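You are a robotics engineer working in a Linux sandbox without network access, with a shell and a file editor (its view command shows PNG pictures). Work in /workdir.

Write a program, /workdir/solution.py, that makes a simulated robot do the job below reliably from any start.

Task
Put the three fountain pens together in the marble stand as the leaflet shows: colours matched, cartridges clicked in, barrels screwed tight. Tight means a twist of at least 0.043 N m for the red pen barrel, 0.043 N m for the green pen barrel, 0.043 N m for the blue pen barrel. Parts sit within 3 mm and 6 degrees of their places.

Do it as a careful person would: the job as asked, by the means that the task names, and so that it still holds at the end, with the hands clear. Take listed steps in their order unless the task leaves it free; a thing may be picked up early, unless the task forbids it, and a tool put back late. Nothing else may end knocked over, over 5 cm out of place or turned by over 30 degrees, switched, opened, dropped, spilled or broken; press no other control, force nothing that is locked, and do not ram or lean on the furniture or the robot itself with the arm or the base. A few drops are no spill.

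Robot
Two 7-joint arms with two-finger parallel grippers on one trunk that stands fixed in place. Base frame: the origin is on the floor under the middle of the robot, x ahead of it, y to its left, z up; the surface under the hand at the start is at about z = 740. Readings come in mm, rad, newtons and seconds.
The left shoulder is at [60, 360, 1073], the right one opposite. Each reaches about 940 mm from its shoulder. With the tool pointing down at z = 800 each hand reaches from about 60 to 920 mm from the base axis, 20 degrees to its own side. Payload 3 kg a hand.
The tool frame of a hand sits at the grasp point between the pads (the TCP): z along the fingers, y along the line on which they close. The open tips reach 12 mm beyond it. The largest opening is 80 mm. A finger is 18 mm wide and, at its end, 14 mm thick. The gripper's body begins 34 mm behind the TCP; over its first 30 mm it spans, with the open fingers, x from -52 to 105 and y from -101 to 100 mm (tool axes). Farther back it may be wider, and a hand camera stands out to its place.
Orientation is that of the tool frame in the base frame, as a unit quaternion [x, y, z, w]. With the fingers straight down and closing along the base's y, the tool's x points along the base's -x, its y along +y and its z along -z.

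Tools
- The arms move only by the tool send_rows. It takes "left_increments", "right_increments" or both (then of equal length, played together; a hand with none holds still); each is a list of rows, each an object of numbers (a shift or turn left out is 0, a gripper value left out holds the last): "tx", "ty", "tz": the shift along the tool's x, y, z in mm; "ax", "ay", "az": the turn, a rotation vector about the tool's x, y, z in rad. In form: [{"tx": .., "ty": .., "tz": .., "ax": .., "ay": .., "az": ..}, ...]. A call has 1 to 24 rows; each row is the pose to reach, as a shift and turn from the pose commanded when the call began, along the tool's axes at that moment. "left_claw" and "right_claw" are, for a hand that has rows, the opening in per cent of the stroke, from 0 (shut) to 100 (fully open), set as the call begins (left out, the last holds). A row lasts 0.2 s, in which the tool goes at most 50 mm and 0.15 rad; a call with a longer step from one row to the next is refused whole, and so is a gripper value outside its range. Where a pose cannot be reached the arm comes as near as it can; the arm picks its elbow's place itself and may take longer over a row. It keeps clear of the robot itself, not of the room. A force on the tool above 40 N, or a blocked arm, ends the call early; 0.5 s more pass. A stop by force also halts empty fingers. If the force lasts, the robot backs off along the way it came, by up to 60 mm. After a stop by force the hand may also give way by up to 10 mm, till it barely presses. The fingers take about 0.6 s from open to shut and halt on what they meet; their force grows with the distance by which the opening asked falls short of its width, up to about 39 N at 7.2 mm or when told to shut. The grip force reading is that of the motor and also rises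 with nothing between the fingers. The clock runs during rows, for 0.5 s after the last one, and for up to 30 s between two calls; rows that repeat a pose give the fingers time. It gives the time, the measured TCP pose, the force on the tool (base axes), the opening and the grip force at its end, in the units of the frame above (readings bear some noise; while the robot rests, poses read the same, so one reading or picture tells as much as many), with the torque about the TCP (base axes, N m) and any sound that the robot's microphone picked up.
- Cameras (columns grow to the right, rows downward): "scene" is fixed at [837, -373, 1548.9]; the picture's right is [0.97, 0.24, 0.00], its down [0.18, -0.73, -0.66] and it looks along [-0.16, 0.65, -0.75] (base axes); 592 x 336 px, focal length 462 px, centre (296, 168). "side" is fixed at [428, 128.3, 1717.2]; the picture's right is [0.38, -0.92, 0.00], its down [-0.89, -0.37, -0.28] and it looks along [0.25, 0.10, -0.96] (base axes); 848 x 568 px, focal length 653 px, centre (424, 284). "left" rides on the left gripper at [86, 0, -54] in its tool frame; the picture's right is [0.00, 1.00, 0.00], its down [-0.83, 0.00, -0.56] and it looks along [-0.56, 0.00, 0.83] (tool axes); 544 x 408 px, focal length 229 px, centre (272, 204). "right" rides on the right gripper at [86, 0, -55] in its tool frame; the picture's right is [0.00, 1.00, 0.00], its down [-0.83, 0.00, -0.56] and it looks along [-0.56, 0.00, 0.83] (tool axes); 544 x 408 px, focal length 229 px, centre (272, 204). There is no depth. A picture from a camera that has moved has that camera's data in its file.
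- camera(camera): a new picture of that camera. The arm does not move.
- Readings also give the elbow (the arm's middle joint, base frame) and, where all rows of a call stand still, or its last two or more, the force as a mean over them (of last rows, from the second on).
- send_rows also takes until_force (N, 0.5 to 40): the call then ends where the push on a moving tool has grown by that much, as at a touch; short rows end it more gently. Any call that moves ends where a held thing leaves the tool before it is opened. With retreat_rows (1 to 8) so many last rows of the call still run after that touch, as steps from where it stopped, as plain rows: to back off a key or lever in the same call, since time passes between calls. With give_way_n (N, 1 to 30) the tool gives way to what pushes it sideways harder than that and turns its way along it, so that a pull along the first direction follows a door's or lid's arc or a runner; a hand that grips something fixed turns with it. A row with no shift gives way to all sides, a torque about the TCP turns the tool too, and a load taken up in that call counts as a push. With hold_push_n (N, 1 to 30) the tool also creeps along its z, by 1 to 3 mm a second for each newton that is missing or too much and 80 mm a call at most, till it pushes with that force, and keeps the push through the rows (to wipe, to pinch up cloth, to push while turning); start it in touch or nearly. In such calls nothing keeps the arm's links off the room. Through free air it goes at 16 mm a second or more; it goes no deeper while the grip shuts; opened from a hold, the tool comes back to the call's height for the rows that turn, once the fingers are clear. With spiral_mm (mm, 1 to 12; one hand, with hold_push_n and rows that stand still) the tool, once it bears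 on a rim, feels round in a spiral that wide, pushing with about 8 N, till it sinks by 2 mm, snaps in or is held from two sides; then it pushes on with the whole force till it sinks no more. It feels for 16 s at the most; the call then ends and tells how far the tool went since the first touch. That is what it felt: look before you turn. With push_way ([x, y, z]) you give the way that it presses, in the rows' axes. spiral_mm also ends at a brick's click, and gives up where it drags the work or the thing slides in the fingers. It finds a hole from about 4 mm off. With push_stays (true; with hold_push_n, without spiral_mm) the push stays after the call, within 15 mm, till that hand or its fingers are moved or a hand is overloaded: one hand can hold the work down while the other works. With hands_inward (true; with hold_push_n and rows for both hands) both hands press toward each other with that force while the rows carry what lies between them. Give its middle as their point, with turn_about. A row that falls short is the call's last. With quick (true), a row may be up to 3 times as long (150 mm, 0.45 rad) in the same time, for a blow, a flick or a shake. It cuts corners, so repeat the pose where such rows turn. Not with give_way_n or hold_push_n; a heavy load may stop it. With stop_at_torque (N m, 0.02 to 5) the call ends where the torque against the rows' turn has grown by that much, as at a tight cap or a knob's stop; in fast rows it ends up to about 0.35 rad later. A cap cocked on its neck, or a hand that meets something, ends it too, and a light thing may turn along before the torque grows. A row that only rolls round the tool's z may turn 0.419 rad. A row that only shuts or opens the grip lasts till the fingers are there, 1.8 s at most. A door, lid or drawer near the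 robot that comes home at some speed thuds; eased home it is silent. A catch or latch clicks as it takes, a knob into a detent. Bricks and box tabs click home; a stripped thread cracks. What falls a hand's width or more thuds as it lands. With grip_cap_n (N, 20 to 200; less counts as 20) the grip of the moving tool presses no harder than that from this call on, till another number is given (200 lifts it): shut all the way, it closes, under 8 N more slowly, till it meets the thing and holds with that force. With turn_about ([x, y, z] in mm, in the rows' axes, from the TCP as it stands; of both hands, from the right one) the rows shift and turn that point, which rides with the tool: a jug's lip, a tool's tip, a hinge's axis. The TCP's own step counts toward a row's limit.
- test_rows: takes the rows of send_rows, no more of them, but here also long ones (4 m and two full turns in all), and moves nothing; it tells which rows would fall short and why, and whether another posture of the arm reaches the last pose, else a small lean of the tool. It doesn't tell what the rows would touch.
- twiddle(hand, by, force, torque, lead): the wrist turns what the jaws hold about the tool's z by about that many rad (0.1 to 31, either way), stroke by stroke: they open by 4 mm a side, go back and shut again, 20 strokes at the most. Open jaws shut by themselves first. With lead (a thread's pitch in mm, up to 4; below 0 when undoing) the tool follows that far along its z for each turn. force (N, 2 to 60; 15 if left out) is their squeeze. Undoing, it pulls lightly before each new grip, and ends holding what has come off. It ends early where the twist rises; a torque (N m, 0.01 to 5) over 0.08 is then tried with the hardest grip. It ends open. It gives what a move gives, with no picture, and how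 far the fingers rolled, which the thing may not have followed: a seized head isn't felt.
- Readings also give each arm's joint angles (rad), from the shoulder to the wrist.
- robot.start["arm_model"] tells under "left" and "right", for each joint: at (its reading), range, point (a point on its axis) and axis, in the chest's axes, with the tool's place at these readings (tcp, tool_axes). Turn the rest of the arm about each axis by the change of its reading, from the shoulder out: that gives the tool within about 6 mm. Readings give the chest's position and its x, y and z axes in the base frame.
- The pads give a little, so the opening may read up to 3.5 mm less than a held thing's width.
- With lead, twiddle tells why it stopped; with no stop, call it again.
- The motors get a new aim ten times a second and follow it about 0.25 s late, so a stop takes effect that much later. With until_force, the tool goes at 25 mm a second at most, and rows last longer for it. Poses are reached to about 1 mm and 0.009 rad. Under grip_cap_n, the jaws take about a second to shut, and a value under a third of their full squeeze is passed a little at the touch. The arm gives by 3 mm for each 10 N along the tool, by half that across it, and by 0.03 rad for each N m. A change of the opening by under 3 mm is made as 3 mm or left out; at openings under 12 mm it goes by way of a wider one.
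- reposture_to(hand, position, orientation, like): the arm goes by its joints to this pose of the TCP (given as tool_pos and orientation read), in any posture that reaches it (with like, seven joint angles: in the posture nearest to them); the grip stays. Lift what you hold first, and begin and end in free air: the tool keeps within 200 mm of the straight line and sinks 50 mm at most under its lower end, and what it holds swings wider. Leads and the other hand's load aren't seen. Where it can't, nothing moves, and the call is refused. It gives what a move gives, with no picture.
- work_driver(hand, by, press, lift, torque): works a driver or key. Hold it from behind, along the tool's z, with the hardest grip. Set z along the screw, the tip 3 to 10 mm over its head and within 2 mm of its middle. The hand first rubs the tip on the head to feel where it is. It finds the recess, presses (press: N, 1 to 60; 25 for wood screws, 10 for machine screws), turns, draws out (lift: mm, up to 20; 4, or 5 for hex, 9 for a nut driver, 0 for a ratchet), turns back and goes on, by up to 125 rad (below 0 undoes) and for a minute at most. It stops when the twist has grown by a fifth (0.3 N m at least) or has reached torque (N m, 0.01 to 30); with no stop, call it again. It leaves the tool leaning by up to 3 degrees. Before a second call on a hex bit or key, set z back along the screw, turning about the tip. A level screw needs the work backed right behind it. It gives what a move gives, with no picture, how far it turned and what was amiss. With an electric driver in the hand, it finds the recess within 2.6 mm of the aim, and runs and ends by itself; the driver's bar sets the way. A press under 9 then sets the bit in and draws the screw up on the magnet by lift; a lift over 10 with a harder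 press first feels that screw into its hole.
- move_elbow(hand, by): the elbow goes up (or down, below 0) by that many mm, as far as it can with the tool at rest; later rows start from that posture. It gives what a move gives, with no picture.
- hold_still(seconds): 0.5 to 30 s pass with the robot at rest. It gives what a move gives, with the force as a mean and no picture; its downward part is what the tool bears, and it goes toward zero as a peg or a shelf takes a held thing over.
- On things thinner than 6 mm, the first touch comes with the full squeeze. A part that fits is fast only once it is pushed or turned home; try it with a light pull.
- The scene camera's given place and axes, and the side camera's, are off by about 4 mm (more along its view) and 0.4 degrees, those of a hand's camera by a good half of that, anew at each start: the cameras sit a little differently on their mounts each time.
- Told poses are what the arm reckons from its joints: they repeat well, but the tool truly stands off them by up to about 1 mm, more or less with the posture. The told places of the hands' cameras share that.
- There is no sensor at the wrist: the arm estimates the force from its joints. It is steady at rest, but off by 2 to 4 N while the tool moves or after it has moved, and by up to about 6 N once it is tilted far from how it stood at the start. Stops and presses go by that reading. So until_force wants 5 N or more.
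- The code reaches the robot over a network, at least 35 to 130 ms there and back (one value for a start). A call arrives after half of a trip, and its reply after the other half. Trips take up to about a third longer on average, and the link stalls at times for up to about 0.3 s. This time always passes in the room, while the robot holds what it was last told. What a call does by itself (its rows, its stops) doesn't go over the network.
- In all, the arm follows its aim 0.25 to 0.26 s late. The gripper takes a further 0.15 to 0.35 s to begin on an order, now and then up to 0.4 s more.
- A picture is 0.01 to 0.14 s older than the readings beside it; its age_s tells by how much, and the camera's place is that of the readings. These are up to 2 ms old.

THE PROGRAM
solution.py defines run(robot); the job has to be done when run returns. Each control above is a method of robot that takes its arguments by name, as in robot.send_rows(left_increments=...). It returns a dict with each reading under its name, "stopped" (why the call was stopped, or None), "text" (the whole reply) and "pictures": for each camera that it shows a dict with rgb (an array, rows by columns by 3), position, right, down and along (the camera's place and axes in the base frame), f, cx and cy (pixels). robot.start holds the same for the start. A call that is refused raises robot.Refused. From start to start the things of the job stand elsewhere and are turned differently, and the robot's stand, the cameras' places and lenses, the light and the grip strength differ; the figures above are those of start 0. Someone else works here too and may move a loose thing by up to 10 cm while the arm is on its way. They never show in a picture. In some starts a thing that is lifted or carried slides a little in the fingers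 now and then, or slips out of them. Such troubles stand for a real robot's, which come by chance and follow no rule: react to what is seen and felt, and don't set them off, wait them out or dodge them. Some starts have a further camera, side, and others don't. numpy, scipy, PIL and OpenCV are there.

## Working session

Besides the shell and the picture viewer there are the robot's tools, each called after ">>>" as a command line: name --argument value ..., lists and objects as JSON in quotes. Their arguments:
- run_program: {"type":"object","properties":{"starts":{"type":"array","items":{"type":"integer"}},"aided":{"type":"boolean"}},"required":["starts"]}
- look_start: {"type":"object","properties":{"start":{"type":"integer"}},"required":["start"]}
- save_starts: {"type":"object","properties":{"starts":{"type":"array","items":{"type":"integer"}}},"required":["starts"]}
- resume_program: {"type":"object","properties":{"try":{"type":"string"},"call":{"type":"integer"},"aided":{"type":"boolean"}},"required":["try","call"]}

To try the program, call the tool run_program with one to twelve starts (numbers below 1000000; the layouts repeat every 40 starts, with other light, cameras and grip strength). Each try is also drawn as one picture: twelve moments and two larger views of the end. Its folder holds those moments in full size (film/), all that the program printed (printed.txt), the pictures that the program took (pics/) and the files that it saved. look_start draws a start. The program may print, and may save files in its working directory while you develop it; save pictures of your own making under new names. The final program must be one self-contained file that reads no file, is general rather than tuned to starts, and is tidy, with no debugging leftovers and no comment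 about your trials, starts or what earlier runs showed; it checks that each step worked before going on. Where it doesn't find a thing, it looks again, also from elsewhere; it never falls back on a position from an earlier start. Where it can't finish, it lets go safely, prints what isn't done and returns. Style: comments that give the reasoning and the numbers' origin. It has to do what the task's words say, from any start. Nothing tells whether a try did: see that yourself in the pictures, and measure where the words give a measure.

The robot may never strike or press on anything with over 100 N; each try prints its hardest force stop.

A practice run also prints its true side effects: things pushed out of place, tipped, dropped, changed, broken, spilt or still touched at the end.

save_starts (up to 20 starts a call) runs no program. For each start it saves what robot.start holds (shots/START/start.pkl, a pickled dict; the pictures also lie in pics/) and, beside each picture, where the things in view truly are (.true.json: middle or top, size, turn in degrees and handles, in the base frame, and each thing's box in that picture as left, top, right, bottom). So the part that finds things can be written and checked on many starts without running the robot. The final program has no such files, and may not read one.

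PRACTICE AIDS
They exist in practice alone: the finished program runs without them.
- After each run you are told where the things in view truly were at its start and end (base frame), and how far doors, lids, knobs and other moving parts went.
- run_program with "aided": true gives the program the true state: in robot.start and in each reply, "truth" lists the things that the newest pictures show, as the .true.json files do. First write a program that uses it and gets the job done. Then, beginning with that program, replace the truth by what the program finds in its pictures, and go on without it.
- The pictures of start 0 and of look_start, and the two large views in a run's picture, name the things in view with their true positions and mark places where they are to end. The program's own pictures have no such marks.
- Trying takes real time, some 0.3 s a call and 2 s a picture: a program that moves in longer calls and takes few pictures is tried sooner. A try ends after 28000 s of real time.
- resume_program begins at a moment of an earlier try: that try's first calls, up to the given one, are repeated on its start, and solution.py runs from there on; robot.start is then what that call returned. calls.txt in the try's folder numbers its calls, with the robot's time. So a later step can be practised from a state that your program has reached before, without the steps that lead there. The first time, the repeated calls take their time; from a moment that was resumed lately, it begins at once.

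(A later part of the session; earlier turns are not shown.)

```bash
cd /workdir && cat src/e_scene.py
```

```text
# ---------------------------------------------------------------------------------------------
# Where things are

def leeway(thing, views):
    """A thing at rest may be anywhere on its support, but its height and tilt are known. Those
    of a fallen part are measured, which takes more than one view."""
    if thing.kind == 'stand':
        return np.array([9, 9, 1.0, 0.002, 0.002, 0.1])
    if thing.pivot:                 # in a pen, which has some play in its socket
        return np.array([0.5, 0.5, 1.5, 0.04, 0.04, FIXED])
    if thing.stands:
        return np.array([9, 9, 0.4, 0.01, 0.01, FIXED])
    if thing.fallen and not thing.examined and len(views) > 1:
        return np.array([5, 9, 9, 0.2, 0.1, FIXED])
    return np.array([0.7, 9, 9, 0.2, 0.01, FIXED])


def confirm(thing, views, doubt=np.inf):
    """The thing fitted to the views, or None if they don't show it about there. doubt is how far
    off its place is likely to be, where that is known. Its outline is never all in sight, but a
    wrong match covers less than half of it or is no match in colour."""
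    seen = fit(thing, np.minimum(leeway(thing, views), doubt), views)
    outlined = agreement(seen, views)
    if thing.kind == 'stand':       # one of its rings may be out of sight
        return seen if outlined > 0.45 else None
    # In a pen, little of the outline may show; but then its place is known, so the colour will do.
    needed = 0.25 if outlined > 0.45 else 0.6 if outlined > 0.33 or thing.pivot else np.inf
    return seen if likeness(seen, seen.place[None], views)[0] > needed else None


def find(poses, views, middle, span):
    """The things in one of these poses that the views show within span of middle, best first."""
    found = [confirm(guess, views) for guess in search(poses, views, middle, span)]
    return sorted(filter(None, found), key=lambda thing: -agreement(thing, views))


def find_held(part, views, margin):
    """A part in the fingers, fitted to the views where it is thought to be; and, if it has slid or
    swung in them, where it is now. A slight tilt about the pads looks much like a shift, so a tilt
    is believed only from 4 degrees on and a slide from 3.5, and only if two thirds of the outline
    agree, which is more than before by margin."""
    # The hand's own camera knows the plane between the pads, but its one view tells no distance.
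    # The other hand's views do, while the two arms may be 1 mm off each.
    across, aside = (3.0, 1.5) if len(views) > 1 else (1.0, 0.3)
    reaches = (12.0, 7.0, 4.0, 2.0, 2.0)
    in_place = fit(part, np.array([1.0, aside, 1.5, 0.005, 0.015, FIXED]), views, reaches)
    slides, guesses = np.array(list(itertools.product((-2 * across, 0, 2 * across), [0], range(-15, 16, 3)))), []
    for tilt in np.arange(-60, 61, 5) * DEGREE:
        swung = part.moved(np.array([0, 0, 0, 0, tilt, 0]))
        scores = likeness(swung, swung.carry(slides), views) - np.abs(slides).sum(1) / 250 - abs(tilt) / 5
        guesses.append((scores.max(), swung.put(swung.carry(slides[scores.argmax()]), swung.axes)))
    guesses = [part] + [guess for _, guess in sorted(guesses, key=lambda item: -item[0])[:4]]
    moved = max((fit(guess, np.array([across, aside, 6.0, 0.005, 0.15, FIXED]), views, reaches) for guess in guesses),
                key=lambda seen: agreement(seen, views))
    far = norm(moved.axis - part.axis) > 4 * DEGREE or norm(moved.at(part.pivot) - part.at(part.pivot)) > 3.5
    believed = far and agreement(moved, views) > max(agreement(in_place, views) + margin, 2 / 3)
    return in_place, moved if believed else None


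def right_way_round(cartridge, views):
    """A cartridge's colour looks the same from both ends. Its white neck is lighter than the shade
    that lies close beside it, even on a white table."""
    (low, _), _, (high, _) = PAINT['cartridge']

    def lightness(part):
        neck = part.carry(np.array([(0, y, low - s) for y in (0, -6, 6) for s in (2, 4, 6)]))
        dark = np.array([sample(view.tint['black'], view.project(neck)) for view in views])
        return dark[:, 3:].mean() - dark[:, :3].mean()

    return max(cartridge, cartridge.put(cartridge.at(low + high), cartridge.axes @ turn(np.pi * X)), key=lightness)


def stand_poses():
    return [Thing('stand', None, RING_HEIGHT * UP, turn(a * DEGREE * UP)) for a in range(0, 360, 4)]


def part_poses(name, has_fallen):
    kind, spins = name[0], np.arange(0, 360, 10) * DEGREE
    poses = [laid_out(*name, spin) for spin in (spins if kind == 'section' else [0.0])]
    if has_fallen:                  # onto the table, or onto the tray, rack or marble
        poses += [fallen(*name, support + RADIUS[kind], turn(spin * UP) @ X)
                  for support in (TABLE, TABLE + 10, RACK_HEIGHT) for spin in spins]
    if has_fallen and kind == 'barrel':     # it can stand on its open end
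        poses.append(fallen(*name, TABLE + HALF_LENGTH[kind], UP))
    return poses


class Scene:
    """What is known of the stand and the parts. A part's name is (kind, colour)."""

    def __init__(self):
        self.stand = None
        self.loose = {}             # name: Thing
        self.places = {}            # name: where it was laid out
        self.homes = {}             # name: balls for the piece of tray or rack at that place
        self.handled = {}           # name: where it was last touched, so it may have fallen there
        self.seated = set()         # those that sit in their pens
        self.fast = set()           # those of them that need no more pushing or turning
        self.decoys = collections.defaultdict(list)     # name: places where it turned out not to be

    def seat(self, name):
        return seated(self.stand, *name)

    def things(self):
        return [self.stand, *self.loose.values(), *map(self.seat, self.seated)] if self.stand else []

    def done(self, name):
        return name in self.seated and name in self.fast

    def note(self, part):
        self.fast.discard(part.name)
        self.loose[part.name] = part
        # The arm's readings may be 1 mm off in height, which the stand's picture has shown.
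        offset = self.stand.place[2] - RING_HEIGHT
        if not part.fallen:
            part.place[2] = LAID_OUT[part.kind] + offset
            top = RACK_HEIGHT if part.stands else TABLE + 10
            patch = [(x, y, top, 0) for x in range(-25, 26, 10) for y in range(-25, 26, 10)]
            peg = [(0, 0, top + z, 4) for z in range(0, 45, 6) if part.kind == 'barrel']
            self.places[part.name] = part.place
            self.homes[part.name] = np.array(patch + peg) + [*level(part.place), 0]
        elif part.place[2] < TABLE + RADIUS[part.kind] + 3:
            part.place[2] = TABLE + RADIUS[part.kind] + offset

    def disprove(self, part):
        self.decoys[part.name].append(part.place)
        for notes in (self.loose,) if part.fallen else (self.loose, self.places, self.homes):
            notes.pop(part.name, None)

    def balls(self, name):
        """Everything but the part of that name."""
        return np.vstack([thing.balls() for thing in self.things() if thing.name != name] + [*self.homes.values()])

    def obstacles(self, part):
        """What a hand at this part has to keep clear of: not what the part stands in or lies on."""
        balls = self.balls(part.name)
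        if part.stands:
            return balls[np.hypot(*(balls[:, :2] - part.place[:2]).T) > 6]
        return balls[balls[:, 2] + balls[:, 3] > part.place[2] - RADIUS[part.kind] + 3]

    def spots(self):
        return np.vstack([self.stand.balls()[:, :3], *self.places.values(), *(t.place for t in self.things())])

    def floor(self):
        """The height above which a hand may travel: 20 over the barrels or the tallest pen."""
        tops = [SEATED[kind] + HALF_LENGTH[kind] for kind, _ in self.seated]
        return max(tops + [LAID_OUT['barrel'] + HALF_LENGTH['barrel']]) + 20

    def check_seat(self, name, views):
        """Whether the views show the part in its pen. One that has snagged above its seat is noted
        as loose, to be set in again."""
        seat = self.seat(name)
        seen = next(filter(None, (confirm(seat.shifted(lift * UP), views) for lift in (0, 6, 12, 18))), None)
        self.seated.discard(name)
        if seen and seen.place[2] - seat.place[2] < 4:
            self.loose.pop(name, None)
            self.seated.add(name)
        elif seen:
            seen.fallen = True
            self.note(seen)
        return bool(seen)

    def adopt(self, names, views, middle, span=560):
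        """Looks for these parts, and returns the names of those it found. A stretch of a barrel or
        a ring can pass for a smaller part, so barrels come first and what is known is left out."""
        found = []
        for name in sorted(names, key=lambda name: -KINDS.index(name[0])):
            if name in self.handled and self.check_seat(name, views):
                found.append(name)
                continue
            others = [thing for thing in self.things() if thing.name != name]
            rest = [view.without(name[1], others) for view in views]
            for part in find(part_poses(name, name in self.handled), rest, middle, span):
                if all(norm(part.place - place) > 15 for place in self.decoys[name]):
                    self.note(right_way_round(part, views) if part.fallen and name[0] == 'cartridge' else part)
                    found.append(name)
                    break
        return found


# ---------------------------------------------------------------------------------------------
# Choosing how to hold things

OPENING = 26.0                      # 5 mm of room on each side of the thickest part
SPINS = np.arange(0, 360, 15) * DEGREE
# A hand that leans outward reaches farther: its wrist lies 200 mm behind the TCP.
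PITCHES = np.array([0, 12, 24, 36, 48, -12, -24, -36, -48]) * DEGREE
SIDEWAYS = 90 * DEGREE
STROKE_STEP = 7.5 * DEGREE
# Places for a grip from the side. The section's middle one is its thick step, between the tray's
# ribs; the low ones leave 3 mm between two hands' fingers, which are 18 wide.
MIDDLE_GRIP = {'section': 10.0, 'cartridge': 0.0, 'barrel': 5.0}
LOW_GRIP = {'section': -11.0, 'cartridge': -21.0, 'barrel': -25.0}


def top_grip(kind, pitch):
    """Where the pads go for a grip over the upper end: on a cartridge high enough for the hand's
    body to pass over the pens, on a barrel below its taper, on a section as low as the socket's
    rim allows (2.5 above it, which is 5 above the section's middle)."""
    if kind == 'section':
        return 7.5 + (TIP - PAD) * np.cos(pitch) + 9 * abs(np.sin(pitch))
    return {'cartridge': 24.0, 'barrel': 25.0}[kind]


def opening_at(part, pose):
    """A hand that comes askew at a lying part has to open wider. Shutting turns the part straight."""
    return OPENING + 30 * abs(pose.axes[:, 1] @ part.axis)


def lean_cost(pitch):
    return abs(pitch) / (16 * DEGREE) + 0.5 * (pitch < 0)


def rate(scene, arm, part, poses, rise=None):
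    """What each of these tool poses at the part costs; infinite if the arm can't get there, or
    straight up from there by rise (by default, till the part is above the floor)."""
    rise = scene.floor() - part.balls()[:, 2].min() + RADIUS[part.kind] if rise is None else rise
    costs = arm.postures(poses + [pose.shifted(rise * UP) for pose in poses])[1].reshape(2, -1).max(0)
    balls, body = scene.obstacles(part), corners(hand_boxes(OPENING)[4:])
    for i in np.flatnonzero(np.isfinite(costs)):
        gap = min(clearance(poses[i], opening_at(part, poses[i]), balls), poses[i].carry(body)[..., 2].min() - TABLE - 10)
        costs[i] += max(12 - gap, 0) / 2 if gap > 2 else np.inf
    return costs


def best_seat(scene, arm, name, hold):
    """(cost, tool pose) of the best way to set a part that is held like this into its pen."""
    seat = scene.seat(name)
    poses = [upright(seat.place, spin) @ hold.inverse() for spin in SPINS]
    costs = rate(scene, arm, seat, poses)
    return costs.min(), poses[costs.argmin()]


def pitch_costs(scene, arm, name):
    return {pitch: best_seat(scene, arm, name, grasp(top_grip(name[0], pitch), pitch).inverse())[0]
            + lean_cost(pitch) for pitch in PITCHES}


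def pick_options(part):
    """(cost, pitch, grasp) of the ways to take a part from above."""
    if part.stands:
        return [(0.0, pitch, grasp(top_grip(part.kind, pitch), pitch, spin))
                for pitch in PITCHES for spin in SPINS]
    ways = itertools.product((1, -1), range(-48, 49, 6), range(-15, 16, 5), [0], [0])
    if part.fallen:                 # other things may be near, so the hand also comes askew or off the middle
        slides = [0] if part.kind == 'section' else [0, -20, 18]
        ways = itertools.product((1, -1), range(-48, 49, 8), (0, -8, 8), (0, -20, 20, -40, 40), slides)
    # The fingers' lowest corner just touches the table, or is 2 under a part that lies higher up.
    bottom = max(TABLE - 0.5, part.place[2] - RADIUS[part.kind] - 2)
    options = []
    for way, lean, roll, skew, slide in ways:
        pitch, spin = way * (SIDEWAYS + lean * DEGREE), (90 + 90 * way + roll) * DEGREE
        middle = Pose((MIDDLE_GRIP[part.kind] + slide) * UP, turn(skew * DEGREE * X))
        pose = part @ middle @ grasp(0, pitch, spin)
        short = bottom - pose.carry(corners(hand_boxes(opening_at(part, pose))[:4]))[..., 2].min()
        depth = PAD + max(short, 0) / abs(pose.axis[2])
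        if depth < TIP - 2:
            cost = abs(lean) / 10 + abs(roll) / 6 + abs(skew) / 6 + abs(slide) / 6 + 2 * (way < 0) + (depth - PAD) / 2
            options.append((cost, pitch, middle @ grasp(0, pitch, spin, depth)))
    return options


def plan_fetch(scene, arms, part, tried):
    """Who picks the part, and with which grasp. The first arm is preferred, and so is a grasp
    unlike those that have been tried in vain."""
    options = pick_options(part)
    seats = {arm: pitch_costs(scene, arm, part.name) for arm in arms}
    plans = []
    for picker in arms:
        costs = rate(scene, picker, part, [part @ way for _, _, way in options])
        for (cost, pitch, way), reach, setter in (
                (o, c, s) for o, c in zip(options, costs) for s in arms):
            if picker is setter and part.stands:
                cost += seats[setter][pitch]
            else:
                # Each change of hands is worth a long detour to avoid. A hand that leans toward
                # the nib leaves only the upper end to the other one, which takes two more.
                changes = 3 if picker is not setter else 2 if abs(pitch) < 105 * DEGREE else 4
                cost += min(seats[setter].values()) + 10 * (changes - 1)
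            cost += 4 * sum(norm(way.axes - old.axes) < 0.4 for old in tried)
            plans.append((cost + reach + 5 * (setter is not arms[0]), picker, way))
    cost, picker, way = min(plans, key=lambda plan: plan[0], default=(np.inf, None, None))
    if np.isinf(cost):
        raise Trouble(f'no hand can bring the {part} to its socket')
    return picker, way


def plan_regrip(scene, arms, part):
    """The arm and the grasp for taking hold of a part that stands in its pen."""
    ways = [(lean_cost(pitch), way) for _, pitch, way in pick_options(part)]
    plans = [(lean + cost + 5 * (arm is not arms[0]), arm, way) for arm in arms
             for (lean, way), cost in zip(ways, rate(scene, arm, part, [part @ way for _, way in ways]))]
    cost, arm, way = min(plans, key=lambda plan: plan[0])
    if np.isinf(cost):
        raise Trouble(f'no hand can reach the {part}')
    return arm, way


def within_reach(scene, arms, colour):
    """Whether a hand can set the pen's parts in, with some reach to spare for turning them."""
    return all(min(min(pitch_costs(scene, arm, (kind, colour)).values()) for arm in arms) < 3
               for kind in KINDS if (kind, colour) not in scene.fast)


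def can_drag(scene):
    """A cartridge is in the way of a hand that would take hold of its socket."""
    return any(('cartridge', colour) not in scene.seated for colour in COLOURS)


def plan_drag(scene, arm):
    """The socket to pull the stand by, the grasp on it, and a shift of 40 toward the shoulder
    that keeps the stand clear of the other things. The nearest socket pulls it straight."""
    sockets = [Thing('section', colour, level(scene.seat(('section', colour)).place) + (RIM_HEIGHT - 31) * UP, np.eye(3))
               for colour in COLOURS if ('cartridge', colour) not in scene.seated]
    socket = min(sockets, key=lambda socket: norm(socket.place - arm.shoulder))
    others = np.vstack([*scene.homes.values(), *(part.balls() for part in scene.loose.values())])

    def hindrance(angle):
        moved = scene.stand.balls()[:, None, :2] - 40 * (turn(angle * UP) @ arm.outward(socket.place))[:2]
        return max(25 - np.linalg.norm(moved - others[:, :2], axis=2).min(), 0) + 5 * abs(angle)

    shift = -40 * turn(min(np.arange(-45, 46, 15) * DEGREE, key=hindrance) * UP) @ arm.outward(socket.place)
    return socket, plan_regrip(scene, [arm], socket)[1], shift


def plan_stroke(scene, arms, colour):
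    """The arm and the grasps, in the barrel's axes, of one clockwise stroke about the pen. It is
    as long as reach and room allow, and as one call has rows for."""
    barrel, plans = scene.seat(('barrel', colour)), []
    for arm, pitch in itertools.product(arms, PITCHES):
        ring = [grasp(top_grip('barrel', pitch) - 1, pitch, -a) for a in np.arange(48) * STROKE_STEP]
        costs = np.tile(rate(scene, arm, barrel, [barrel @ way for way in ring], rise=40), 2)
        for first, count in itertools.product(range(48), range(5, 22, 2)):
            cost = costs[first:first + count].mean() + lean_cost(pitch) + 60 / count
            plans.append((cost + 5 * (arm is not arms[0]), arm, (2 * ring)[first:first + count]))
    cost, arm, stroke = min(plans, key=lambda plan: plan[0])
    if np.isinf(cost):
        raise Trouble(f'no hand can turn the {barrel}')
    return arm, stroke


def drawn_back(pose, distance=60.0):
    return pose.shifted(-distance * pose.axis)


def facing_grasp(hold, along, pitch):
    """A grasp, in the held part's axes, that comes from the side away from the holding hand."""
    holder_pitch = hold.inverse().axis[0]
    return grasp(along, pitch, np.pi * ((holder_pitch > -0.01) == (pitch >= 0)))


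def next_grasp(giver, grips):
    """The grasp for the first of the grips (along, pitch) that leaves 2 mm between the two hands."""
    grid = np.array(list(itertools.product(np.linspace(0, 1, 7), repeat=3)))
    points = np.vstack([low + grid * (high - low) for low, high in hand_boxes(giver.opening)])
    balls = np.column_stack([points, np.zeros(len(points))])
    for grip in grips:
        way = facing_grasp(giver.hold, *grip)
        if clearance(giver.hold @ way, OPENING, balls) > 2:
            return way
    raise Trouble(f'there is no room for a second hand on the {giver.hold}')


def plan_meeting(scene, giver, taker, way):
    """The giver's pose for a hand-over: the part upright over the kit, so that nothing can fall
    off the table, and each hand on its own side. Where the giver is already will do best."""
    height = scene.floor() + 140    # a camera hangs 115 below a hand that points sideways
    flipped = giver.hold.inverse().axis[0] <= -0.01
    kit, poses, costs = Hull(scene.spots()), [], []
    for x, y, yaw in itertools.product(range(440, 881, 40), range(-480, 481, 40), (0, -20, 20, -40, 40)):
        off = kit.excess(np.array([x, y, 0]))
        if off < 60:
            spin = (yaw - 90 * giver.side + 180 * flipped) * DEGREE
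            pose = giver.above(upright([x, y, height], spin) @ giver.hold.inverse(), scene.floor())
            stays = norm(pose.place - giver.aim.place) < 15 and norm(pose.axes - giver.aim.axes) < 0.2
            poses.append(giver.aim if stays else pose)
            costs.append(max(off + 40, 0) / 15 + abs(yaw) / 20 - 8 * stays)
    takes = [pose @ giver.hold @ way for pose in poses]
    over = [pose @ giver.hold @ facing_grasp(giver.hold, 30.0, 0.0) for pose in poses]
    costs = np.array(costs) + np.minimum(giver.postures(over)[1], 5)
    for arm, places in ((giver, poses), (taker, takes)):
        costs += np.maximum(arm.postures(places)[1], arm.postures([drawn_back(p) for p in places])[1])
    if np.isinf(costs.min()):
        raise Trouble('the hands cannot meet')
    return poses[costs.argmin()]
```

```bash
cd /workdir && sed -n 1,280p src/f_job.py
```

```text
# ---------------------------------------------------------------------------------------------
# The job

# Views as (yaw, set back toward the shoulder, height over the floor). The wide ones take in the
# whole kit. The near ones roll the hand a long way, which tells its camera's error from the place
# of what it sees.
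WIDE_VIEWS = ((0, 170, 170), (55, 120, 130), (-55, 120, 130))
NEAR_VIEWS = ((-70, 30, 25), (0, 30, 10), (70, 30, 25))
CLICK_PUSH = (12, 22, 30, 34)       # push fits take 30 N at most, and the reading may be 4 N off
# The section is loose in its socket. Pressed on the rim with 15 N or more, it is held by friction
# with a twist of about 0.08 N m: enough for the barrel's stop, and well above the 0.043 asked for.
SCREW_PUSH = 19
# Beside its seat a part can snag 16, 5 and 9 above it; resting nearer than this, it is in.
SEAT_TOLERANCE = {'section': 9.0, 'cartridge': 4.0, 'barrel': 6.0}
# Where to try next after a snag, toward the hand's camera and across. A cartridge's neck finds its
# hole from 1.5 off, and it is along the line of sight that the camera errs.
NUDGES = np.array([(0, 0, 0), (2, 0, 0), (-2, 0, 0), (4, 0, 0), (-4, 0, 0), (0, 2, 0), (0, -2, 0)])
PATIENCE, SETBACK = 90, 6           # steps that are spent on one part; a setback counts as six
PARTS = list(itertools.product(KINDS, COLOURS))


class Job:
    def __init__(self, robot):
        self.robot = robot
        self.steps = collections.Counter()      # part's name: steps spent on it
        self.arms = [Arm(robot, 'left'), Arm(robot, 'right')]     # the one at work comes first
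        self.scene = Scene()
        self.tried = collections.defaultdict(list)      # part's name: grasps that did not get it
        self.slides = collections.Counter()     # part's name: how often it seemed to have slid
        self.setbacks = 0           # how many steps in a row have failed
        self.unscrewed = {}         # barrel's name: its height before it was first turned
        # The robot's own shoulders are 120 thick, and its hands start in free air.
        self.free = [p for arm in self.arms for p in (arm.shoulder + 60 * arm.side * Y, arm.pose.place)]
        self.mark_room()

    def mark_room(self, *places):
        for arm in self.arms:
            arm.room = Hull(self.free + list(places))

    def other(self, arm):
        return self.arms[arm is self.arms[0]]

    def holder(self):
        return next((arm for arm in self.arms if arm.hold), None)

    def park(self, arm):
        """Draws the hand back toward its shoulder, as far out to its side as the room allows."""
        homes = [upright([450 - 50 * i, (300 - 70 * i) * arm.side, TABLE + 340]) @ grasp(0, 0) for i in range(3)]
        if all(norm(arm.pose.place - home.place) > 10 for home in homes):
            arm.travel(homes[np.argmin(arm.postures(homes)[1] + [0, 1, 2])], self.scene.floor())

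    def employ(self, arm):
        self.park(self.other(arm))
        self.arms = [arm, self.other(arm)]

    def prepare(self, arm):
        """Makes the arm ready for fine work."""
        self.employ(arm)
        if not arm.calibrated:
            self.calibrate(arm)

    # Looking

    def look_at(self, arm, place, yaw, back, rise):
        outward, floor = arm.outward(place), self.scene.floor()
        radius = min((place - arm.shoulder) @ outward - back, 730)      # an easy reach
        spot = upright(level(arm.shoulder) + radius * outward, bearing(outward) + yaw * DEGREE)
        spot = arm.above(spot @ grasp(0, 0), floor + rise)
        spots = [spot.shifted(30 * i * unit(level(arm.room.middle - spot.place))) for i in range(12)]
        arm.travel(spots[np.argmin(arm.postures(spots)[1] + np.arange(12))], floor)
        return arm.look()

    def watcher(self, place):
        """A hand that holds a part looks for itself, so that the part stays over the table. Else a
        calibrated one gets a head start, and the left one, as the kit lies to the stand's left."""
        return self.holder() or min(
            self.arms, key=lambda arm: norm(place - arm.shoulder) - 200 * arm.calibrated - 50 * arm.side)

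    def look_around(self, place):
        self.employ(self.watcher(place))
        return [self.look_at(self.arms[0], place, *view) for view in WIDE_VIEWS]

    def places_round(self, place, distance):
        outward = unit(level(place))
        return [place] + [place + distance * turn(a * DEGREE * UP) @ outward for a in (-90, 90, 180, 0)]

    def guess_stand(self):
        """Where to begin looking. A drawing on the leaflet may pass for the stand in one of the
        start's pictures, but not at the same place in several."""
        found = []
        for picture in self.robot.start['pictures'].values():
            found += find(stand_poses(), [View(picture, camera_pose(picture), np.zeros(6))], 750 * X, 650)[:1]
        if not found:               # then between the hands, at an easy reach
            return 700 * unit(level(self.arms[0].pose.place + self.arms[1].pose.place))
        best = max(found, key=lambda a: sum(norm(a.place - b.place) < 30 for b in found))
        self.mark_room(best.place)
        return best.place

    def find_stand(self, guess):
        for place in self.places_round(guess, 250):
            views = self.look_around(place)
            for self.scene.stand in find(stand_poses(), views, place, 400)[:1]:
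                self.mark_room(*self.scene.spots())
                return views
        raise Trouble('the stand is nowhere to be seen')

    def calibrate(self, arm):
        """Fits the camera's mount to near views of the stand, and returns the views."""
        stand = self.scene.stand
        views = [self.look_at(arm, stand.place, *view) for view in NEAR_VIEWS]
        if agreement(fit(stand, leeway(stand, views), views, pads=arm.pads), views) < 0.45:
            arm.pads.guess_mount()
            raise Trouble('the stand is not where it was')
        arm.calibrated = True
        return views

    def survey(self):
        """Finds the stand and the loose parts afresh."""
        scene = self.scene
        views = self.find_stand(scene.stand.place if scene.stand else self.guess_stand())
        if not self.arms[0].calibrated:
            views += self.calibrate(self.arms[0])
        scene.stand = confirm(scene.stand, views) or scene.stand
        held = [arm.hold.name for arm in self.arms if arm.hold]
        scene.adopt([name for name in PARTS if name not in scene.seated and name not in held], views, scene.stand.place)
        self.mark_room(*scene.spots())

    def look_closely(self, name, place, span):
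        """Whether near views show the part within span of the place."""
        self.prepare(self.watcher(place))
        views = [self.look_at(self.arms[0], place, *view) for view in NEAR_VIEWS]
        found = self.scene.adopt([name], views, place, span)
        if found and name in self.scene.loose:
            self.scene.loose[name].examined = True
        return bool(found)

    def examine(self, part):
        """From afar, it is not certain which way round a part lies, nor that it is one."""
        if not self.look_closely(part.name, part.place, 40):
            self.scene.disprove(part)
            raise Trouble(f'what looked like the {part} is something else')

    def seek(self, name):
        """Looks for a missing part where it was last touched or where others like it are: first
        closely, then from farther off and from all sides."""
        scene = self.scene
        kin = [place for (kind, _), place in scene.places.items() if (kind == 'section') == (name[0] == 'section')]
        middle = scene.handled.get(name, np.mean(kin or [scene.stand.place], axis=0))
        if not self.look_closely(name, middle, 200) and not any(
                scene.adopt([name], self.look_around(place), place) for place in self.places_round(middle, 220)):
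            scene.decoys[name].clear()      # one of them may have been the part after all
            raise Trouble(f'the {name[1]} {name[0]} is nowhere to be seen')
        self.mark_room(*scene.spots())

    def check_stand(self, view):
        """Follows the stand's small shifts. The pens may hide two of its three rings."""
        seen = fit(self.scene.stand, leeway(self.scene.stand, [view]), [view])
        if agreement(seen, [view]) < 0.25:
            raise Trouble('the stand is not where it was')
        self.scene.stand = seen

    def take_up(self, arm, part):
        """Notes the part as held. The pads centre it between them, and it may tilt about them."""
        hold = arm.pose.inverse() @ part
        axis, pivot = unit(hold.axis * [1, 0, 1]), hold.local(PAD * UP)[2]
        arm.hold = hold.put(hold.at(pivot) * [1, 0, 1] - pivot * axis, frame(axis, np.cross(Y, axis)))
        arm.hold.sunk, arm.hold.pivot, arm.clicked = 0.0, pivot, False
        self.scene.loose.pop(part.name, None)

    def margin(self):
        """How much better a held part must match elsewhere before it counts as having slid. Its end
        makes up a tenth of its outline; after a setback, less of a sign will do."""
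        return 0.0 if self.setbacks else 0.1

    # Handling

    def approach(self, arm, part, way, relook):
        """Brings the open hand to its grasp on the part. relook takes a view and returns the part
        as it is now; it is asked from the floor's height and again from just above the part."""
        floor = self.scene.floor()
        self.prepare(arm)
        goal = part @ way
        arm.grip(opening_at(part, goal))
        arm.travel(arm.above(drawn_back(goal), floor), floor)
        part = relook(arm.look())
        top = (part.balls()[:, 2] + part.balls()[:, 3]).max()
        if arm.feel(*[(arm.above(part @ way, height), ROW_SHIFT) for height in (floor, top + 8)]) > 4:
            raise Trouble(f'something is in the way of the {arm} above the {part}')
        part = relook(arm.look())
        if arm.feel((arm.above(part @ way, top + 6), 10), (part @ way, 10)) > 4:
            raise Trouble(f'something is in the way of the {arm} at the {part}')
        return part

    def approach_pen(self, arm, part, way):
        """The same for something that stands in the stand."""
        inside = self.scene.stand.inverse() @ part

        def relook(view):
            self.check_stand(view)
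            return part.put((self.scene.stand @ inside).place, part.axes)

        return self.approach(arm, part, way, relook)

    def shut_on(self, arm, part):
        arm.grip(0)
        if arm.stopped or not EMPTY < arm.opening < 2 * RADIUS[part.kind] + 3:
            width = arm.opening
            arm.grip(max(width + 10, OPENING))
            raise Trouble(f'the {arm} shut to {width} mm, not on the {part}')

    def rise(self, arm, step=ROW_SHIFT):
        arm.move(arm.above(arm.aim, self.scene.floor()), step)

    def pull_stand(self):
        """Draws the stand nearer by one of its sockets."""
        arm = min(self.arms, key=lambda arm: norm(self.scene.stand.place - arm.shoulder))
        socket, way, shift = plan_drag(self.scene, arm)
        self.shut_on(arm, self.approach_pen(arm, socket, way))
        arm.move(arm.aim.shifted(shift), step=4)
        arm.grip(OPENING)
        self.rise(arm)
        self.survey()

    def pick(self, name):
        scene, views = self.scene, []

        def relook(view):
            # From just above, a part's ends hardly show, so that view alone tells little of its
            # distance. It is held against the first one and the survey, which is good to 2.
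            views.append(view)
            seen = confirm(scene.loose[name], views, 2.0)
            if not seen or likeness(seen, seen.place[None], [view])[0] < 0.25:
                scene.loose[name].examined = False
                raise Trouble(f'the {scene.loose[name]} is not where it was')
            scene.note(seen)
            return seen

        arm, way = plan_fetch(scene, self.arms, scene.loose[name], self.tried[name])
        self.tried[name].append(way)
        part = self.approach(arm, scene.loose[name], way, relook)
        scene.handled[name] = part.place
        self.shut_on(arm, part)
        self.take_up(arm, part)
        self.rise(arm, step=20)
        self.tried[name].clear()

    def hand_over(self, giver, grips):
        """The other hand takes the part by the first of the grips that has room. It first looks
        from two distances, which shows how the part sits far better than the giver's camera can."""
        taker, floor = self.other(giver), self.scene.floor()
        way = next_grasp(giver, grips)
        meeting = plan_meeting(self.scene, giver, taker, way)
        if meeting is not giver.aim:
            self.park(taker)
            giver.travel(meeting, floor)
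        part = giver.pose @ giver.hold
        goal = part @ way
        start = drawn_back(goal)
        taker.grip(OPENING)
        if norm(taker.pose.place - part.place) < 150:   # its fingers must go round the part
            taker.move(taker.aim.shifted(max(start.place[2] - taker.aim.place[2], 0) * UP))
            taker.travel(start, floor, back=0.0)
        else:
            taker.travel(start, floor)
        views = [taker.look()]
        taker.move(drawn_back(start))
        _, slid = find_held(part, views + [taker.look()], self.margin())
        if slid:
            return self.take_up(giver, slid)        # the next step plans anew
        try:
            if taker.feel((start, ROW_SHIFT), (goal, 10)) > 3:
                raise Trouble(f'the hands met before the {taker} was at the {part}')
            self.shut_on(taker, part)
        except Trouble:
            taker.move(start)
            raise
        self.take_up(taker, part)
        giver.hold = None
        giver.grip(OPENING)
        giver.move(drawn_back(giver.aim))
```

```bash
cd /workdir && sed -n 280,540p src/f_job.py; cat dev/tail.py dev/fault.py
```

```text
        giver.move(drawn_back(giver.aim))

    def carry_on(self, holder):
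        """Sets the held part in if it is held right for that, or else lets it change hands. A
        section lies flat and is picked up where the fingers that set it in have to go, so it
        goes to the other hand and back."""
        scene, hold = self.scene, holder.hold
        kind, pitch = hold.kind, np.arccos(np.clip(-hold.axis[2], -1, 1))
        if pitch < 55 * DEGREE and abs(hold.pivot - top_grip(kind, pitch)) < 6:
            cost, goal = best_seat(scene, holder, hold.name, hold)
            if np.isfinite(cost):
                return self.insert(holder, goal)
        choices = [(cost + 5 * (arm is not self.arms[0]), arm, pitch) for arm in self.arms
                   for pitch, cost in pitch_costs(scene, arm, hold.name).items()]
        cost, setter, pitch = min(choices, key=lambda choice: choice[0])
        if np.isinf(cost):
            raise Trouble(f'no hand can reach the socket for the {hold}')
        top = [(top_grip(kind, pitch) + more, pitch) for more in (0, 2)]
        end = [(HALF_LENGTH[kind] + more, 0.0) for more in (-1, 1, 3)]
        middle = [(MIDDLE_GRIP[kind] + more, SIDEWAYS) for more in (0, 2, 4)]
        low = [(LOW_GRIP[kind] - more, SIDEWAYS) for more in (0, 2, 4)]
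        self.hand_over(holder, low + middle + end if holder is setter else top + end + middle + low)

    def mouth(self, name, view):
        """The middle of the opening or tip that the part has to go into or over."""
        kind, colour = name
        if kind == 'section':
            return self.scene.seat(name).at(RIM_HEIGHT - SEATED[kind])
        below = self.scene.seat((KINDS[KINDS.index(kind) - 1], colour))
        seen = confirm(below, [view]) or below
        tip = seen.at(HALF_LENGTH[below.kind])
        return level(tip) + below.at(HALF_LENGTH[below.kind])[2] * UP

    def insert(self, arm, goal):
        """Lowers the held part till it rests in its pen, clicks a cartridge home and lets go."""
        scene, name, floor = self.scene, arm.hold.name, self.scene.floor()
        half = HALF_LENGTH[name[0]]
        self.prepare(arm)
        spin = bearing((goal @ arm.hold).axes[:, 0])

        def tool_at(foot):
            return upright(foot + half * UP, spin) @ hold.inverse()

        def short():
            return (arm.pose @ hold).at(-half)[2] - foot[2]

        arm.travel(arm.above(goal, floor), floor)
        for near in (False, True):
            view = arm.look()
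            seen, slid = find_held(arm.pose @ arm.hold, [view], self.margin())
            if agreement(slid or seen, [view]) < 0.25:
                raise Trouble(f'the {seen} does not show in the {arm}')
            if slid and self.slides[name] < 3:      # by then it is the picture that is at fault
                self.slides[name] += 1
                return self.take_up(arm, slid)      # the next step plans anew
            hold = arm.pose.inverse() @ seen
            self.check_stand(view)
            mouth = self.mouth(name, view)
            if not near:
                start = tool_at(mouth + 8 * UP)
                if arm.feel((arm.above(start, floor), ROW_SHIFT), (start, ROW_SHIFT)) > 4:
                    raise Trouble(f'something is in the way of the {hold}')
        foot = scene.seat(name).at(-half)
        entry = min(mouth[2] - foot[2] - 4, 24.0)
        for nudge in upright(np.zeros(3), bearing(arm.aim.axes[:, 0])).carry(NUDGES):
            # A stop takes 0.25 s to act, so it goes at 10 mm a second or less where a touch is likely.
            legs = ((mouth + 4 * UP, 4), (mouth - 3 * UP, 2), (foot + entry * UP, 5), (foot - 7 * UP, 2))
            arm.feel(*[(tool_at(place + nudge), step) for place, step in legs])
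            if not arm.stopped and short() < -3:
                raise Trouble(f'the {hold} found nothing to rest on')
            # Only a barrel is worth feeling round with. Under a cartridge, the pen just tilts along.
            if name[0] == 'barrel' and short() > 3:
                arm.push([arm.aim] * 2, TOUCH, spiral_mm=3)
            if short() < SEAT_TOLERANCE[name[0]]:
                break
            arm.move(arm.aim.shifted((mouth[2] + 4 - foot[2] - short()) * UP), step=10)
        else:
            raise Trouble(f'the {hold} does not go in')
        arm.hold = None
        scene.seated.add(name)
        if name[0] == 'cartridge':
            self.click(arm, name)
        self.let_go(arm, name)

    def click(self, arm, name):
        """Pushes the cartridge in the fingers down, harder each time, till the click is heard."""
        spot, force = arm.pose.place, 0
        for harder in CLICK_PUSH:
            if not arm.clicked:
                # The arm sags outward under load, so each push steers the hand back over the spot.
                force = harder
                arm.push([arm.aim.shifted(level(spot - arm.pose.place))] * 7, force)
        arm.ease(force)
        if arm.clicked:
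            self.scene.fast.add(name)

    def let_go(self, arm, name):
        """Opens, makes sure that the part stays in its pen, and rises. Returns the view of it."""
        scene = self.scene
        arm.grip(OPENING)
        view = arm.look()
        scene.check_seat(name, [view])
        self.rise(arm)
        if name not in scene.seated:
            raise Trouble(f'the {name[1]} {name[0]} does not sit in its pen')
        if name[0] == 'cartridge' and name not in scene.fast:
            raise Trouble(f'the {name[1]} cartridge has not clicked')
        return view

    def press(self, name):
        """Takes hold of a cartridge that stands in its section, and clicks it home."""
        cartridge = self.scene.seat(name)
        arm, way = plan_regrip(self.scene, self.arms, cartridge)
        self.shut_on(arm, self.approach_pen(arm, cartridge, way))
        arm.clicked = False
        self.click(arm, name)
        self.let_go(arm, name)

    def barrel_height(self, name, view):
        """Good to 0.25 between views from one place, as a pen that is let go stands upright."""
        halfway = self.scene.seat(name).shifted(-THREAD_TURNS * THREAD_PITCH / 2 * UP)
        return fit(halfway, np.array([0.3, 0.3, 6.0, 0.005, 0.005, FIXED]), [view]).place[2]

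    def screw(self, name):
        """Turns the barrel down in strokes, and on by more than a turn. The push keeps the section
        from turning along till the barrel is at its stop; after that both slip in the socket, so
        nothing can strip."""
        scene = self.scene
        arm, stroke = plan_stroke(scene, self.arms, name[1])
        barrel = self.approach_pen(arm, scene.seat(name), stroke[0])
        poses = [barrel @ way for way in stroke]
        upright_hand = abs(stroke[0].axis[2]) > 0.999       # then a row may turn twice as far
        (joints,), _ = arm.postures(poses[:1])
        sag, turned = np.zeros(3), 0.0
        before = self.unscrewed.setdefault(name, self.barrel_height(name, arm.look()))
        while turned < (THREAD_TURNS + 1.3) * 2 * np.pi:
            self.shut_on(arm, barrel)
            rows = [pose.shifted(-sag) for pose in poses[:1] * 3 + poses[::1 + upright_hand]]
            went = arm.push(rows, SCREW_PUSH)
            reached = int(np.argmin([norm(pose.axes - arm.pose.axes) for pose in poses]))
            sag += 0.7 * level(arm.pose.place - poses[reached].place)   # under load, outward
            arm.ease(SCREW_PUSH)
            arm.grip(OPENING)
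            if not went or reached < 3:
                raise Trouble(f'the {arm} could not turn the {barrel}')
            turned += reached * STROKE_STEP
            if not upright_hand:
                arm.follow(poses[reached::-1])
            arm.reposture(poses[0], joints)     # by its joints, as rolling the hand drifts the elbow
        sunk = before - self.barrel_height(name, self.let_go(arm, name))
        if sunk < (THREAD_TURNS - 1) * THREAD_PITCH:
            raise Trouble(f'the {barrel} has gone down its thread by only {sunk:.1f} mm')
        scene.fast.add(name)

    def put_down(self, arm):
        """Lowers the held part onto the clearest spot among the kit, and lets go."""
        scene, floor = self.scene, self.scene.floor()
        self.employ(arm)
        kit, balls = Hull(scene.spots()), scene.balls(arm.hold.name)
        spots = [kit.middle + [x, y, 0] for x, y in itertools.product(range(-250, 251, 25), repeat=2)]
        poses = [arm.above(upright(spot, bearing(arm.outward(spot)) + yaw * DEGREE) @ grasp(0, 0), TABLE)
                 for spot in spots if kit.excess(spot) < 20 for yaw in (0, -60, 60)]
        gaps = [clearance(pose, OPENING, balls) + np.hypot(*(balls[:, :2] - pose.place[:2]).T).min() for pose in poses]
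        goal = poses[np.argmin(5 * arm.postures(poses)[1] - gaps)]
        arm.travel(arm.above(goal, floor), floor)
        arm.feel((goal.shifted(20 * UP), 10), (goal.shifted(-20 * UP), 2))
        arm.hold = None
        arm.grip(OPENING)
        self.rise(arm)

    # Keeping at it

    def next_part(self):
        """The first part, in the leaflet's order, that is neither done nor given up. The far pen
        comes first: a hand that leans out to it passes low over the nearer ones. Once half the
        patience for a part is used up, the others go first, which may clear the way to it."""
        scene = self.scene
        colours = sorted(COLOURS, key=lambda c: -norm(scene.seat(('section', c)).place - self.arms[0].shoulder))
        due = [(kind, colour) for (step, kind), colour in itertools.product(enumerate(KINDS), colours)
               if all(scene.done((earlier, colour)) for earlier in KINDS[:step])
               and not scene.done((kind, colour)) and self.steps[kind, colour] < PATIENCE]
        return min(due, key=lambda name: self.steps[name] > PATIENCE / 2, default=None)

    def advance(self, name):
        """Takes the next step with this part, whatever state it is in."""
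        scene, holder, part = self.scene, self.holder(), self.scene.loose.get(name)
        unseen = [other for other in PARTS if other not in scene.places and not self.steps[other]]
        if holder and (self.steps[name] > PATIENCE or self.setbacks >= 3):
            self.put_down(holder)   # for good, or to take it up afresh
        elif holder:
            self.carry_on(holder)
        elif name in scene.seated and name[0] == 'section':
            scene.fast.add(name)
        elif not part and name not in scene.seated:
            self.seek(name)
        elif unseen:                # a hand can't keep clear of what it hasn't seen
            self.steps[unseen[0]] += 1
            self.seek(unseen[0])
        elif not within_reach(scene, self.arms, name[1]) and can_drag(scene):
            self.pull_stand()
        elif part and not part.examined and (self.setbacks or not part.stands):
            self.examine(part)
        elif part:
            self.pick(name)
        elif name[0] == 'cartridge':
            self.press(name)
        else:
            self.screw(name)

    def withdraw(self, *moves):
        """Brings both hands into free air, and makes these moves with each, as far as it can."""
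        for arm in self.arms:
            try:
                arm.grip(0 if arm.hold else max(arm.opening, OPENING))
                for move in (self.rise, *moves):
                    move(arm)
            except (Trouble, self.robot.Refused) as trouble:
                print(trouble)

    def work(self):
        """Takes one step after another. After a setback it looks at everything afresh, since a
        thing may have fallen or been moved; with a part in the hand, it first just tries again."""
        name, unsure = None, True
        while self.steps[name] < PATIENCE + 3 * SETBACK:    # the last ones are for letting go
            holder = self.holder()
            try:
                if unsure:
                    self.survey()
                name = holder.hold.name if holder else self.next_part()
                if name is None:
                    break
                self.steps[name] += 1
                self.advance(name)
                self.setbacks, unsure = 0, False
            except (Trouble, self.robot.Refused) as trouble:
                print(trouble)
                self.withdraw()
                self.steps[name] += SETBACK
                self.setbacks += 1
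                unsure = self.setbacks == 2 or not self.holder()
            if holder:
                self.scene.handled[name] = holder.pose.place
        self.withdraw(self.park)


def run(robot):
    job = Job(robot)
    job.work()
    missing = [f'{colour} {kind}' for kind, colour in PARTS if not job.scene.done((kind, colour))]
    print('not done: ' + ', '.join(missing) if missing else 'all three pens are put together')


# ======================= development logging =======================
import pickle as _pk, time as _tm, traceback as _tb, builtins as _bi
_L = open('log.txt', 'w'); _S = dict(n=0, t=0.0, job=None, truth={}, calls=0)
np.set_printoptions(suppress=True, precision=1, linewidth=200)
def _log(*a):
    _bi.print('%6.1f #%d' % (_S['t'], _S['calls']), *a, file=_L, flush=True)
def print(*a):
    _log('PRINT', *a); _bi.print('%.0f' % _S['t'], *[str(x)[:150] for x in a])
def _fmt(x):
    if isinstance(x, Thing): return f'{x}@{x.place}/{(x.axis*100).round()}'
    if isinstance(x, Pose): return f'{x.place} z{(x.axis*100).round()} x{(x.axes[:,0]*100).round()}'
    if isinstance(x, (list, tuple)): return '[' + ', '.join(_fmt(y) for y in x[:4]) + (']' if len(x) < 5 else f'..{len(x)}]')
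    if isinstance(x, float): return '%.2f' % x
    if isinstance(x, View): return 'v%d' % getattr(x, 'n', 0)
    return str(x)[:60] if not callable(x) else 'fn'
_call = Arm.call
def _c(self, control, goal, **k):
    _S['calls'] += 1
    _call(self, control, goal, **k)
    r = _S['last']; _S['t'] = r['time']
    ex = [l for l in r['text'].split('\n') if not l.startswith(('left_', 'right_', 'chest', 'time', 'left joints', 'right joints'))]
    o = {a: (len(b) if 'incr' in a else b) for a, b in k.items() if a not in ('position', 'like', 'orientation', 'hand', 'push_way')}
    _log('     ', self.hand[0], control[:4], list(o.values()), _fmt(self.pose), 'F', self.force, 'Mz', r[self.hand + '_moment'][2], 'w', self.opening, 'elb', r[self.hand + '_elbow'][1], 'q4 %.2f' % self.joints[3], *[e[:140] for e in ex])
Arm.call = _c
_follow = Arm.follow
def _f(self, poses, **o):
    r = _follow(self, poses, **o)
    if r and 'hold_push_n' not in o and 'left_claw' not in o and 'right_claw' not in o:
        _E.write('f %s %s %s\n' % (self.hand, ' '.join('%.2f' % v for v in self.pose.place - poses[-1].place), _S['calls'])); _E.flush()
    return r
Arm.follow = _f; _E = open('errs.txt', 'w')
_rep = Arm.reposture
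def _rp(self, goal, joints):
    _rep(self, goal, joints); _E.write('r %s %s %s\n' % (self.hand, ' '.join('%.2f' % v for v in self.pose.place - goal.place), _S['calls']))
Arm.reposture = _rp
_read = Arm.read
def _r(self, reply):
    _S['last'] = reply; _read(self, reply)
Arm.read = _r
_NAMES = {'section': 'nib section', 'cartridge': 'ink cartridge', 'barrel': 'pen barrel'}
def _true(t):
    return _S['truth'].get('marble pen stand' if t.kind == 'stand' else f'{t.colour} {_NAMES[t.kind]}')
def _err(t):
    x = _true(t)
    return '' if not x else f"ERR {t.place - x['centre']} true {x['centre']} tilt {x['tilt']} yaw {x['yaw']}"
def _look(self):
    _S['calls'] += 1
    r = self.robot.camera(camera=self.hand); p = r['pictures'][self.hand]
    _S['truth'] = {x['name']: x for x in r.get('truth') or []}
    bl = self.pose.carry(corners(hand_boxes(self.opening)[:5]))
    v = View(p, self.pose @ self.camera, self.mount, bl); _S['n'] += 1; v.n = _S['n']
    q = dict(p); ok, q['rgb'] = cv2.imencode('.png', np.asarray(p['rgb'], np.uint8))
    sc = _S['job'].scene
    def d(t): return t and dict(t.__dict__)
    _pk.dump(dict(pic=q, cam=d(self.camera), truth=_S['truth'], mount=self.mount.copy(), blinds=bl, pose=d(self.pose), hold=d(self.hold), opening=self.opening,
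                  things=[d(t) for t in sc.things()], other=(lambda o: o.hold and d(o.pose @ o.hold))(_S['job'].other(self)), hand=self.hand, call=_S['calls']), open('v%03d.pkl' % v.n, 'wb'))
    _log('   look', self.hand, 'v%d' % v.n)
    return v
Arm.look = _look
def _wrap(owner, name, after=None, quiet=False):
    f = getattr(owner, name) if owner else globals()[name]
    def g(*a, **k):
        if not quiet: _log(name, *[_fmt(x) for x in a[1:]])
        t0 = _tm.process_time(); r = f(*a, **k)
        if after: after(r, a)
        elif not owner: _log('  ->', name, _fmt(r), '%.1fs' % (_tm.process_time() - t0))
        return r
    if owner: setattr(owner, name, g)
    else: globals()[name] = g
for _n in 'survey pick hand_over insert click let_go screw press seek examine pull_stand put_down'.split(): _wrap(Job, _n)
for _n in 'plan_fetch plan_stroke plan_meeting plan_drag plan_regrip'.split(): _wrap(None, _n, quiet=True)
_wrap(Job, 'calibrate', lambda r, a: _log('  mount', a[1].mount[:3], a[1].mount[3:] / DEGREE * 10))
_wrap(Scene, 'adopt', lambda r, a: [_log('  have', _fmt(t), 'found' * (t.name in r), 'fallen' * t.fallen, _err(t)) for t in a[0].things() if t.name in a[1] or len(a[1]) > 1], quiet=True)
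_wrap(Job, 'barrel_height', lambda r, a: _log('  height', a[1], '%.2f' % r, 'sunk %.2f' % (a[0].unscrewed.get(a[1], r) - r)), quiet=True)
_wrap(Job, 'mouth', lambda r, a: _log('  mouth', r, 'off', r - a[0].scene.seat(a[1]).place), quiet=True)
_wrap(Job, 'take_up', lambda r, a: _log('  took', _fmt(a[1].hold)), quiet=True)
_wrap(None, 'find_held', lambda r, a: _log('  held', _fmt(a[1]), _fmt(r[0]), 'off', a[0].local(r[0].place), 'agree %.2f' % agreement(r[0], a[1]), _err(r[0]), *(['SLID', a[0].local(r[1].place), (r[1].axis @ a[0].axes * 100).round(), 'agree %.2f' % agreement(r[1], a[1]), _err(r[1])] if r[1] else [])), quiet=True)
_confirm = confirm
def confirm(thing, views, *a):
    r = _confirm(thing, views, *a)
    if (a or len(views) == 1) and hasattr(views[0], 'n'):
        s = r or fit(thing, leeway(thing, views), views)
        _log('  confirm', 'OK' if r else 'NO', _fmt(s), 'moved', s.place - thing.place, 'a %.2f l %.2f' % (agreement(s, views), likeness(s, s.place[None], views)[0]), _err(s))
    return r
_init = Job.__init__
def _i(self, robot):
    _S['job'] = self; _init(self, robot)
Job.__init__ = _i
_run = run
def run(robot):
    t0 = _tm.time()
    try:
        _run(robot)
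    except Exception:
        _log(_tb.format_exc()); _bi.print(_tb.format_exc()[-600:])
    _bi.print('end t=%.0f calls=%d pics=%d real=%.0f cpu=%.0f' % (_S['t'], _S['calls'], _S['n'], _tm.time() - t0, _tm.process_time()))

# drop held parts on purpose, to practise the recovery
_cf = Arm.call; _F = dict(rng=None, done=set(), count={}, busy=False)
def _cfault(self, control, goal, **k):
    if _F['rng'] is None:
        _F['rng'] = np.random.default_rng(int(abs(self.robot.start['left_tool_pos'][0] * 1000 + self.robot.start['pictures']['left']['f'] * 1e4)))
        _F['plan'] = {(kind, COLOURS[_F['rng'].integers(3)]): int(_F['rng'].integers(1, 12 if kind == 'section' else 4)) for kind in KINDS}
        _log('FAULT plan', _F['plan'])
    if self.hold and not _S['job'].other(self).hold and self.hand + '_claw' not in k:
        n = self.hold.name; c = _F['count'][n] = _F['count'].get(n, -1) + 1
        if _F['plan'].get(n) == c:
            _log('FAULT drop', n, (self.pose @ self.hold).place); _bi.print('drop', n, (self.pose @ self.hold).place)
            row = {self.hand + '_increments': [dict(tx=0.0)]}
            self.robot.send_rows(**row, **{self.hand + '_claw': 30}); self.robot.send_rows(**row, **{self.hand + '_claw': 0}); _S['calls'] += 2
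    _cf(self, control, goal, **k)
Arm.call = _cfault
```

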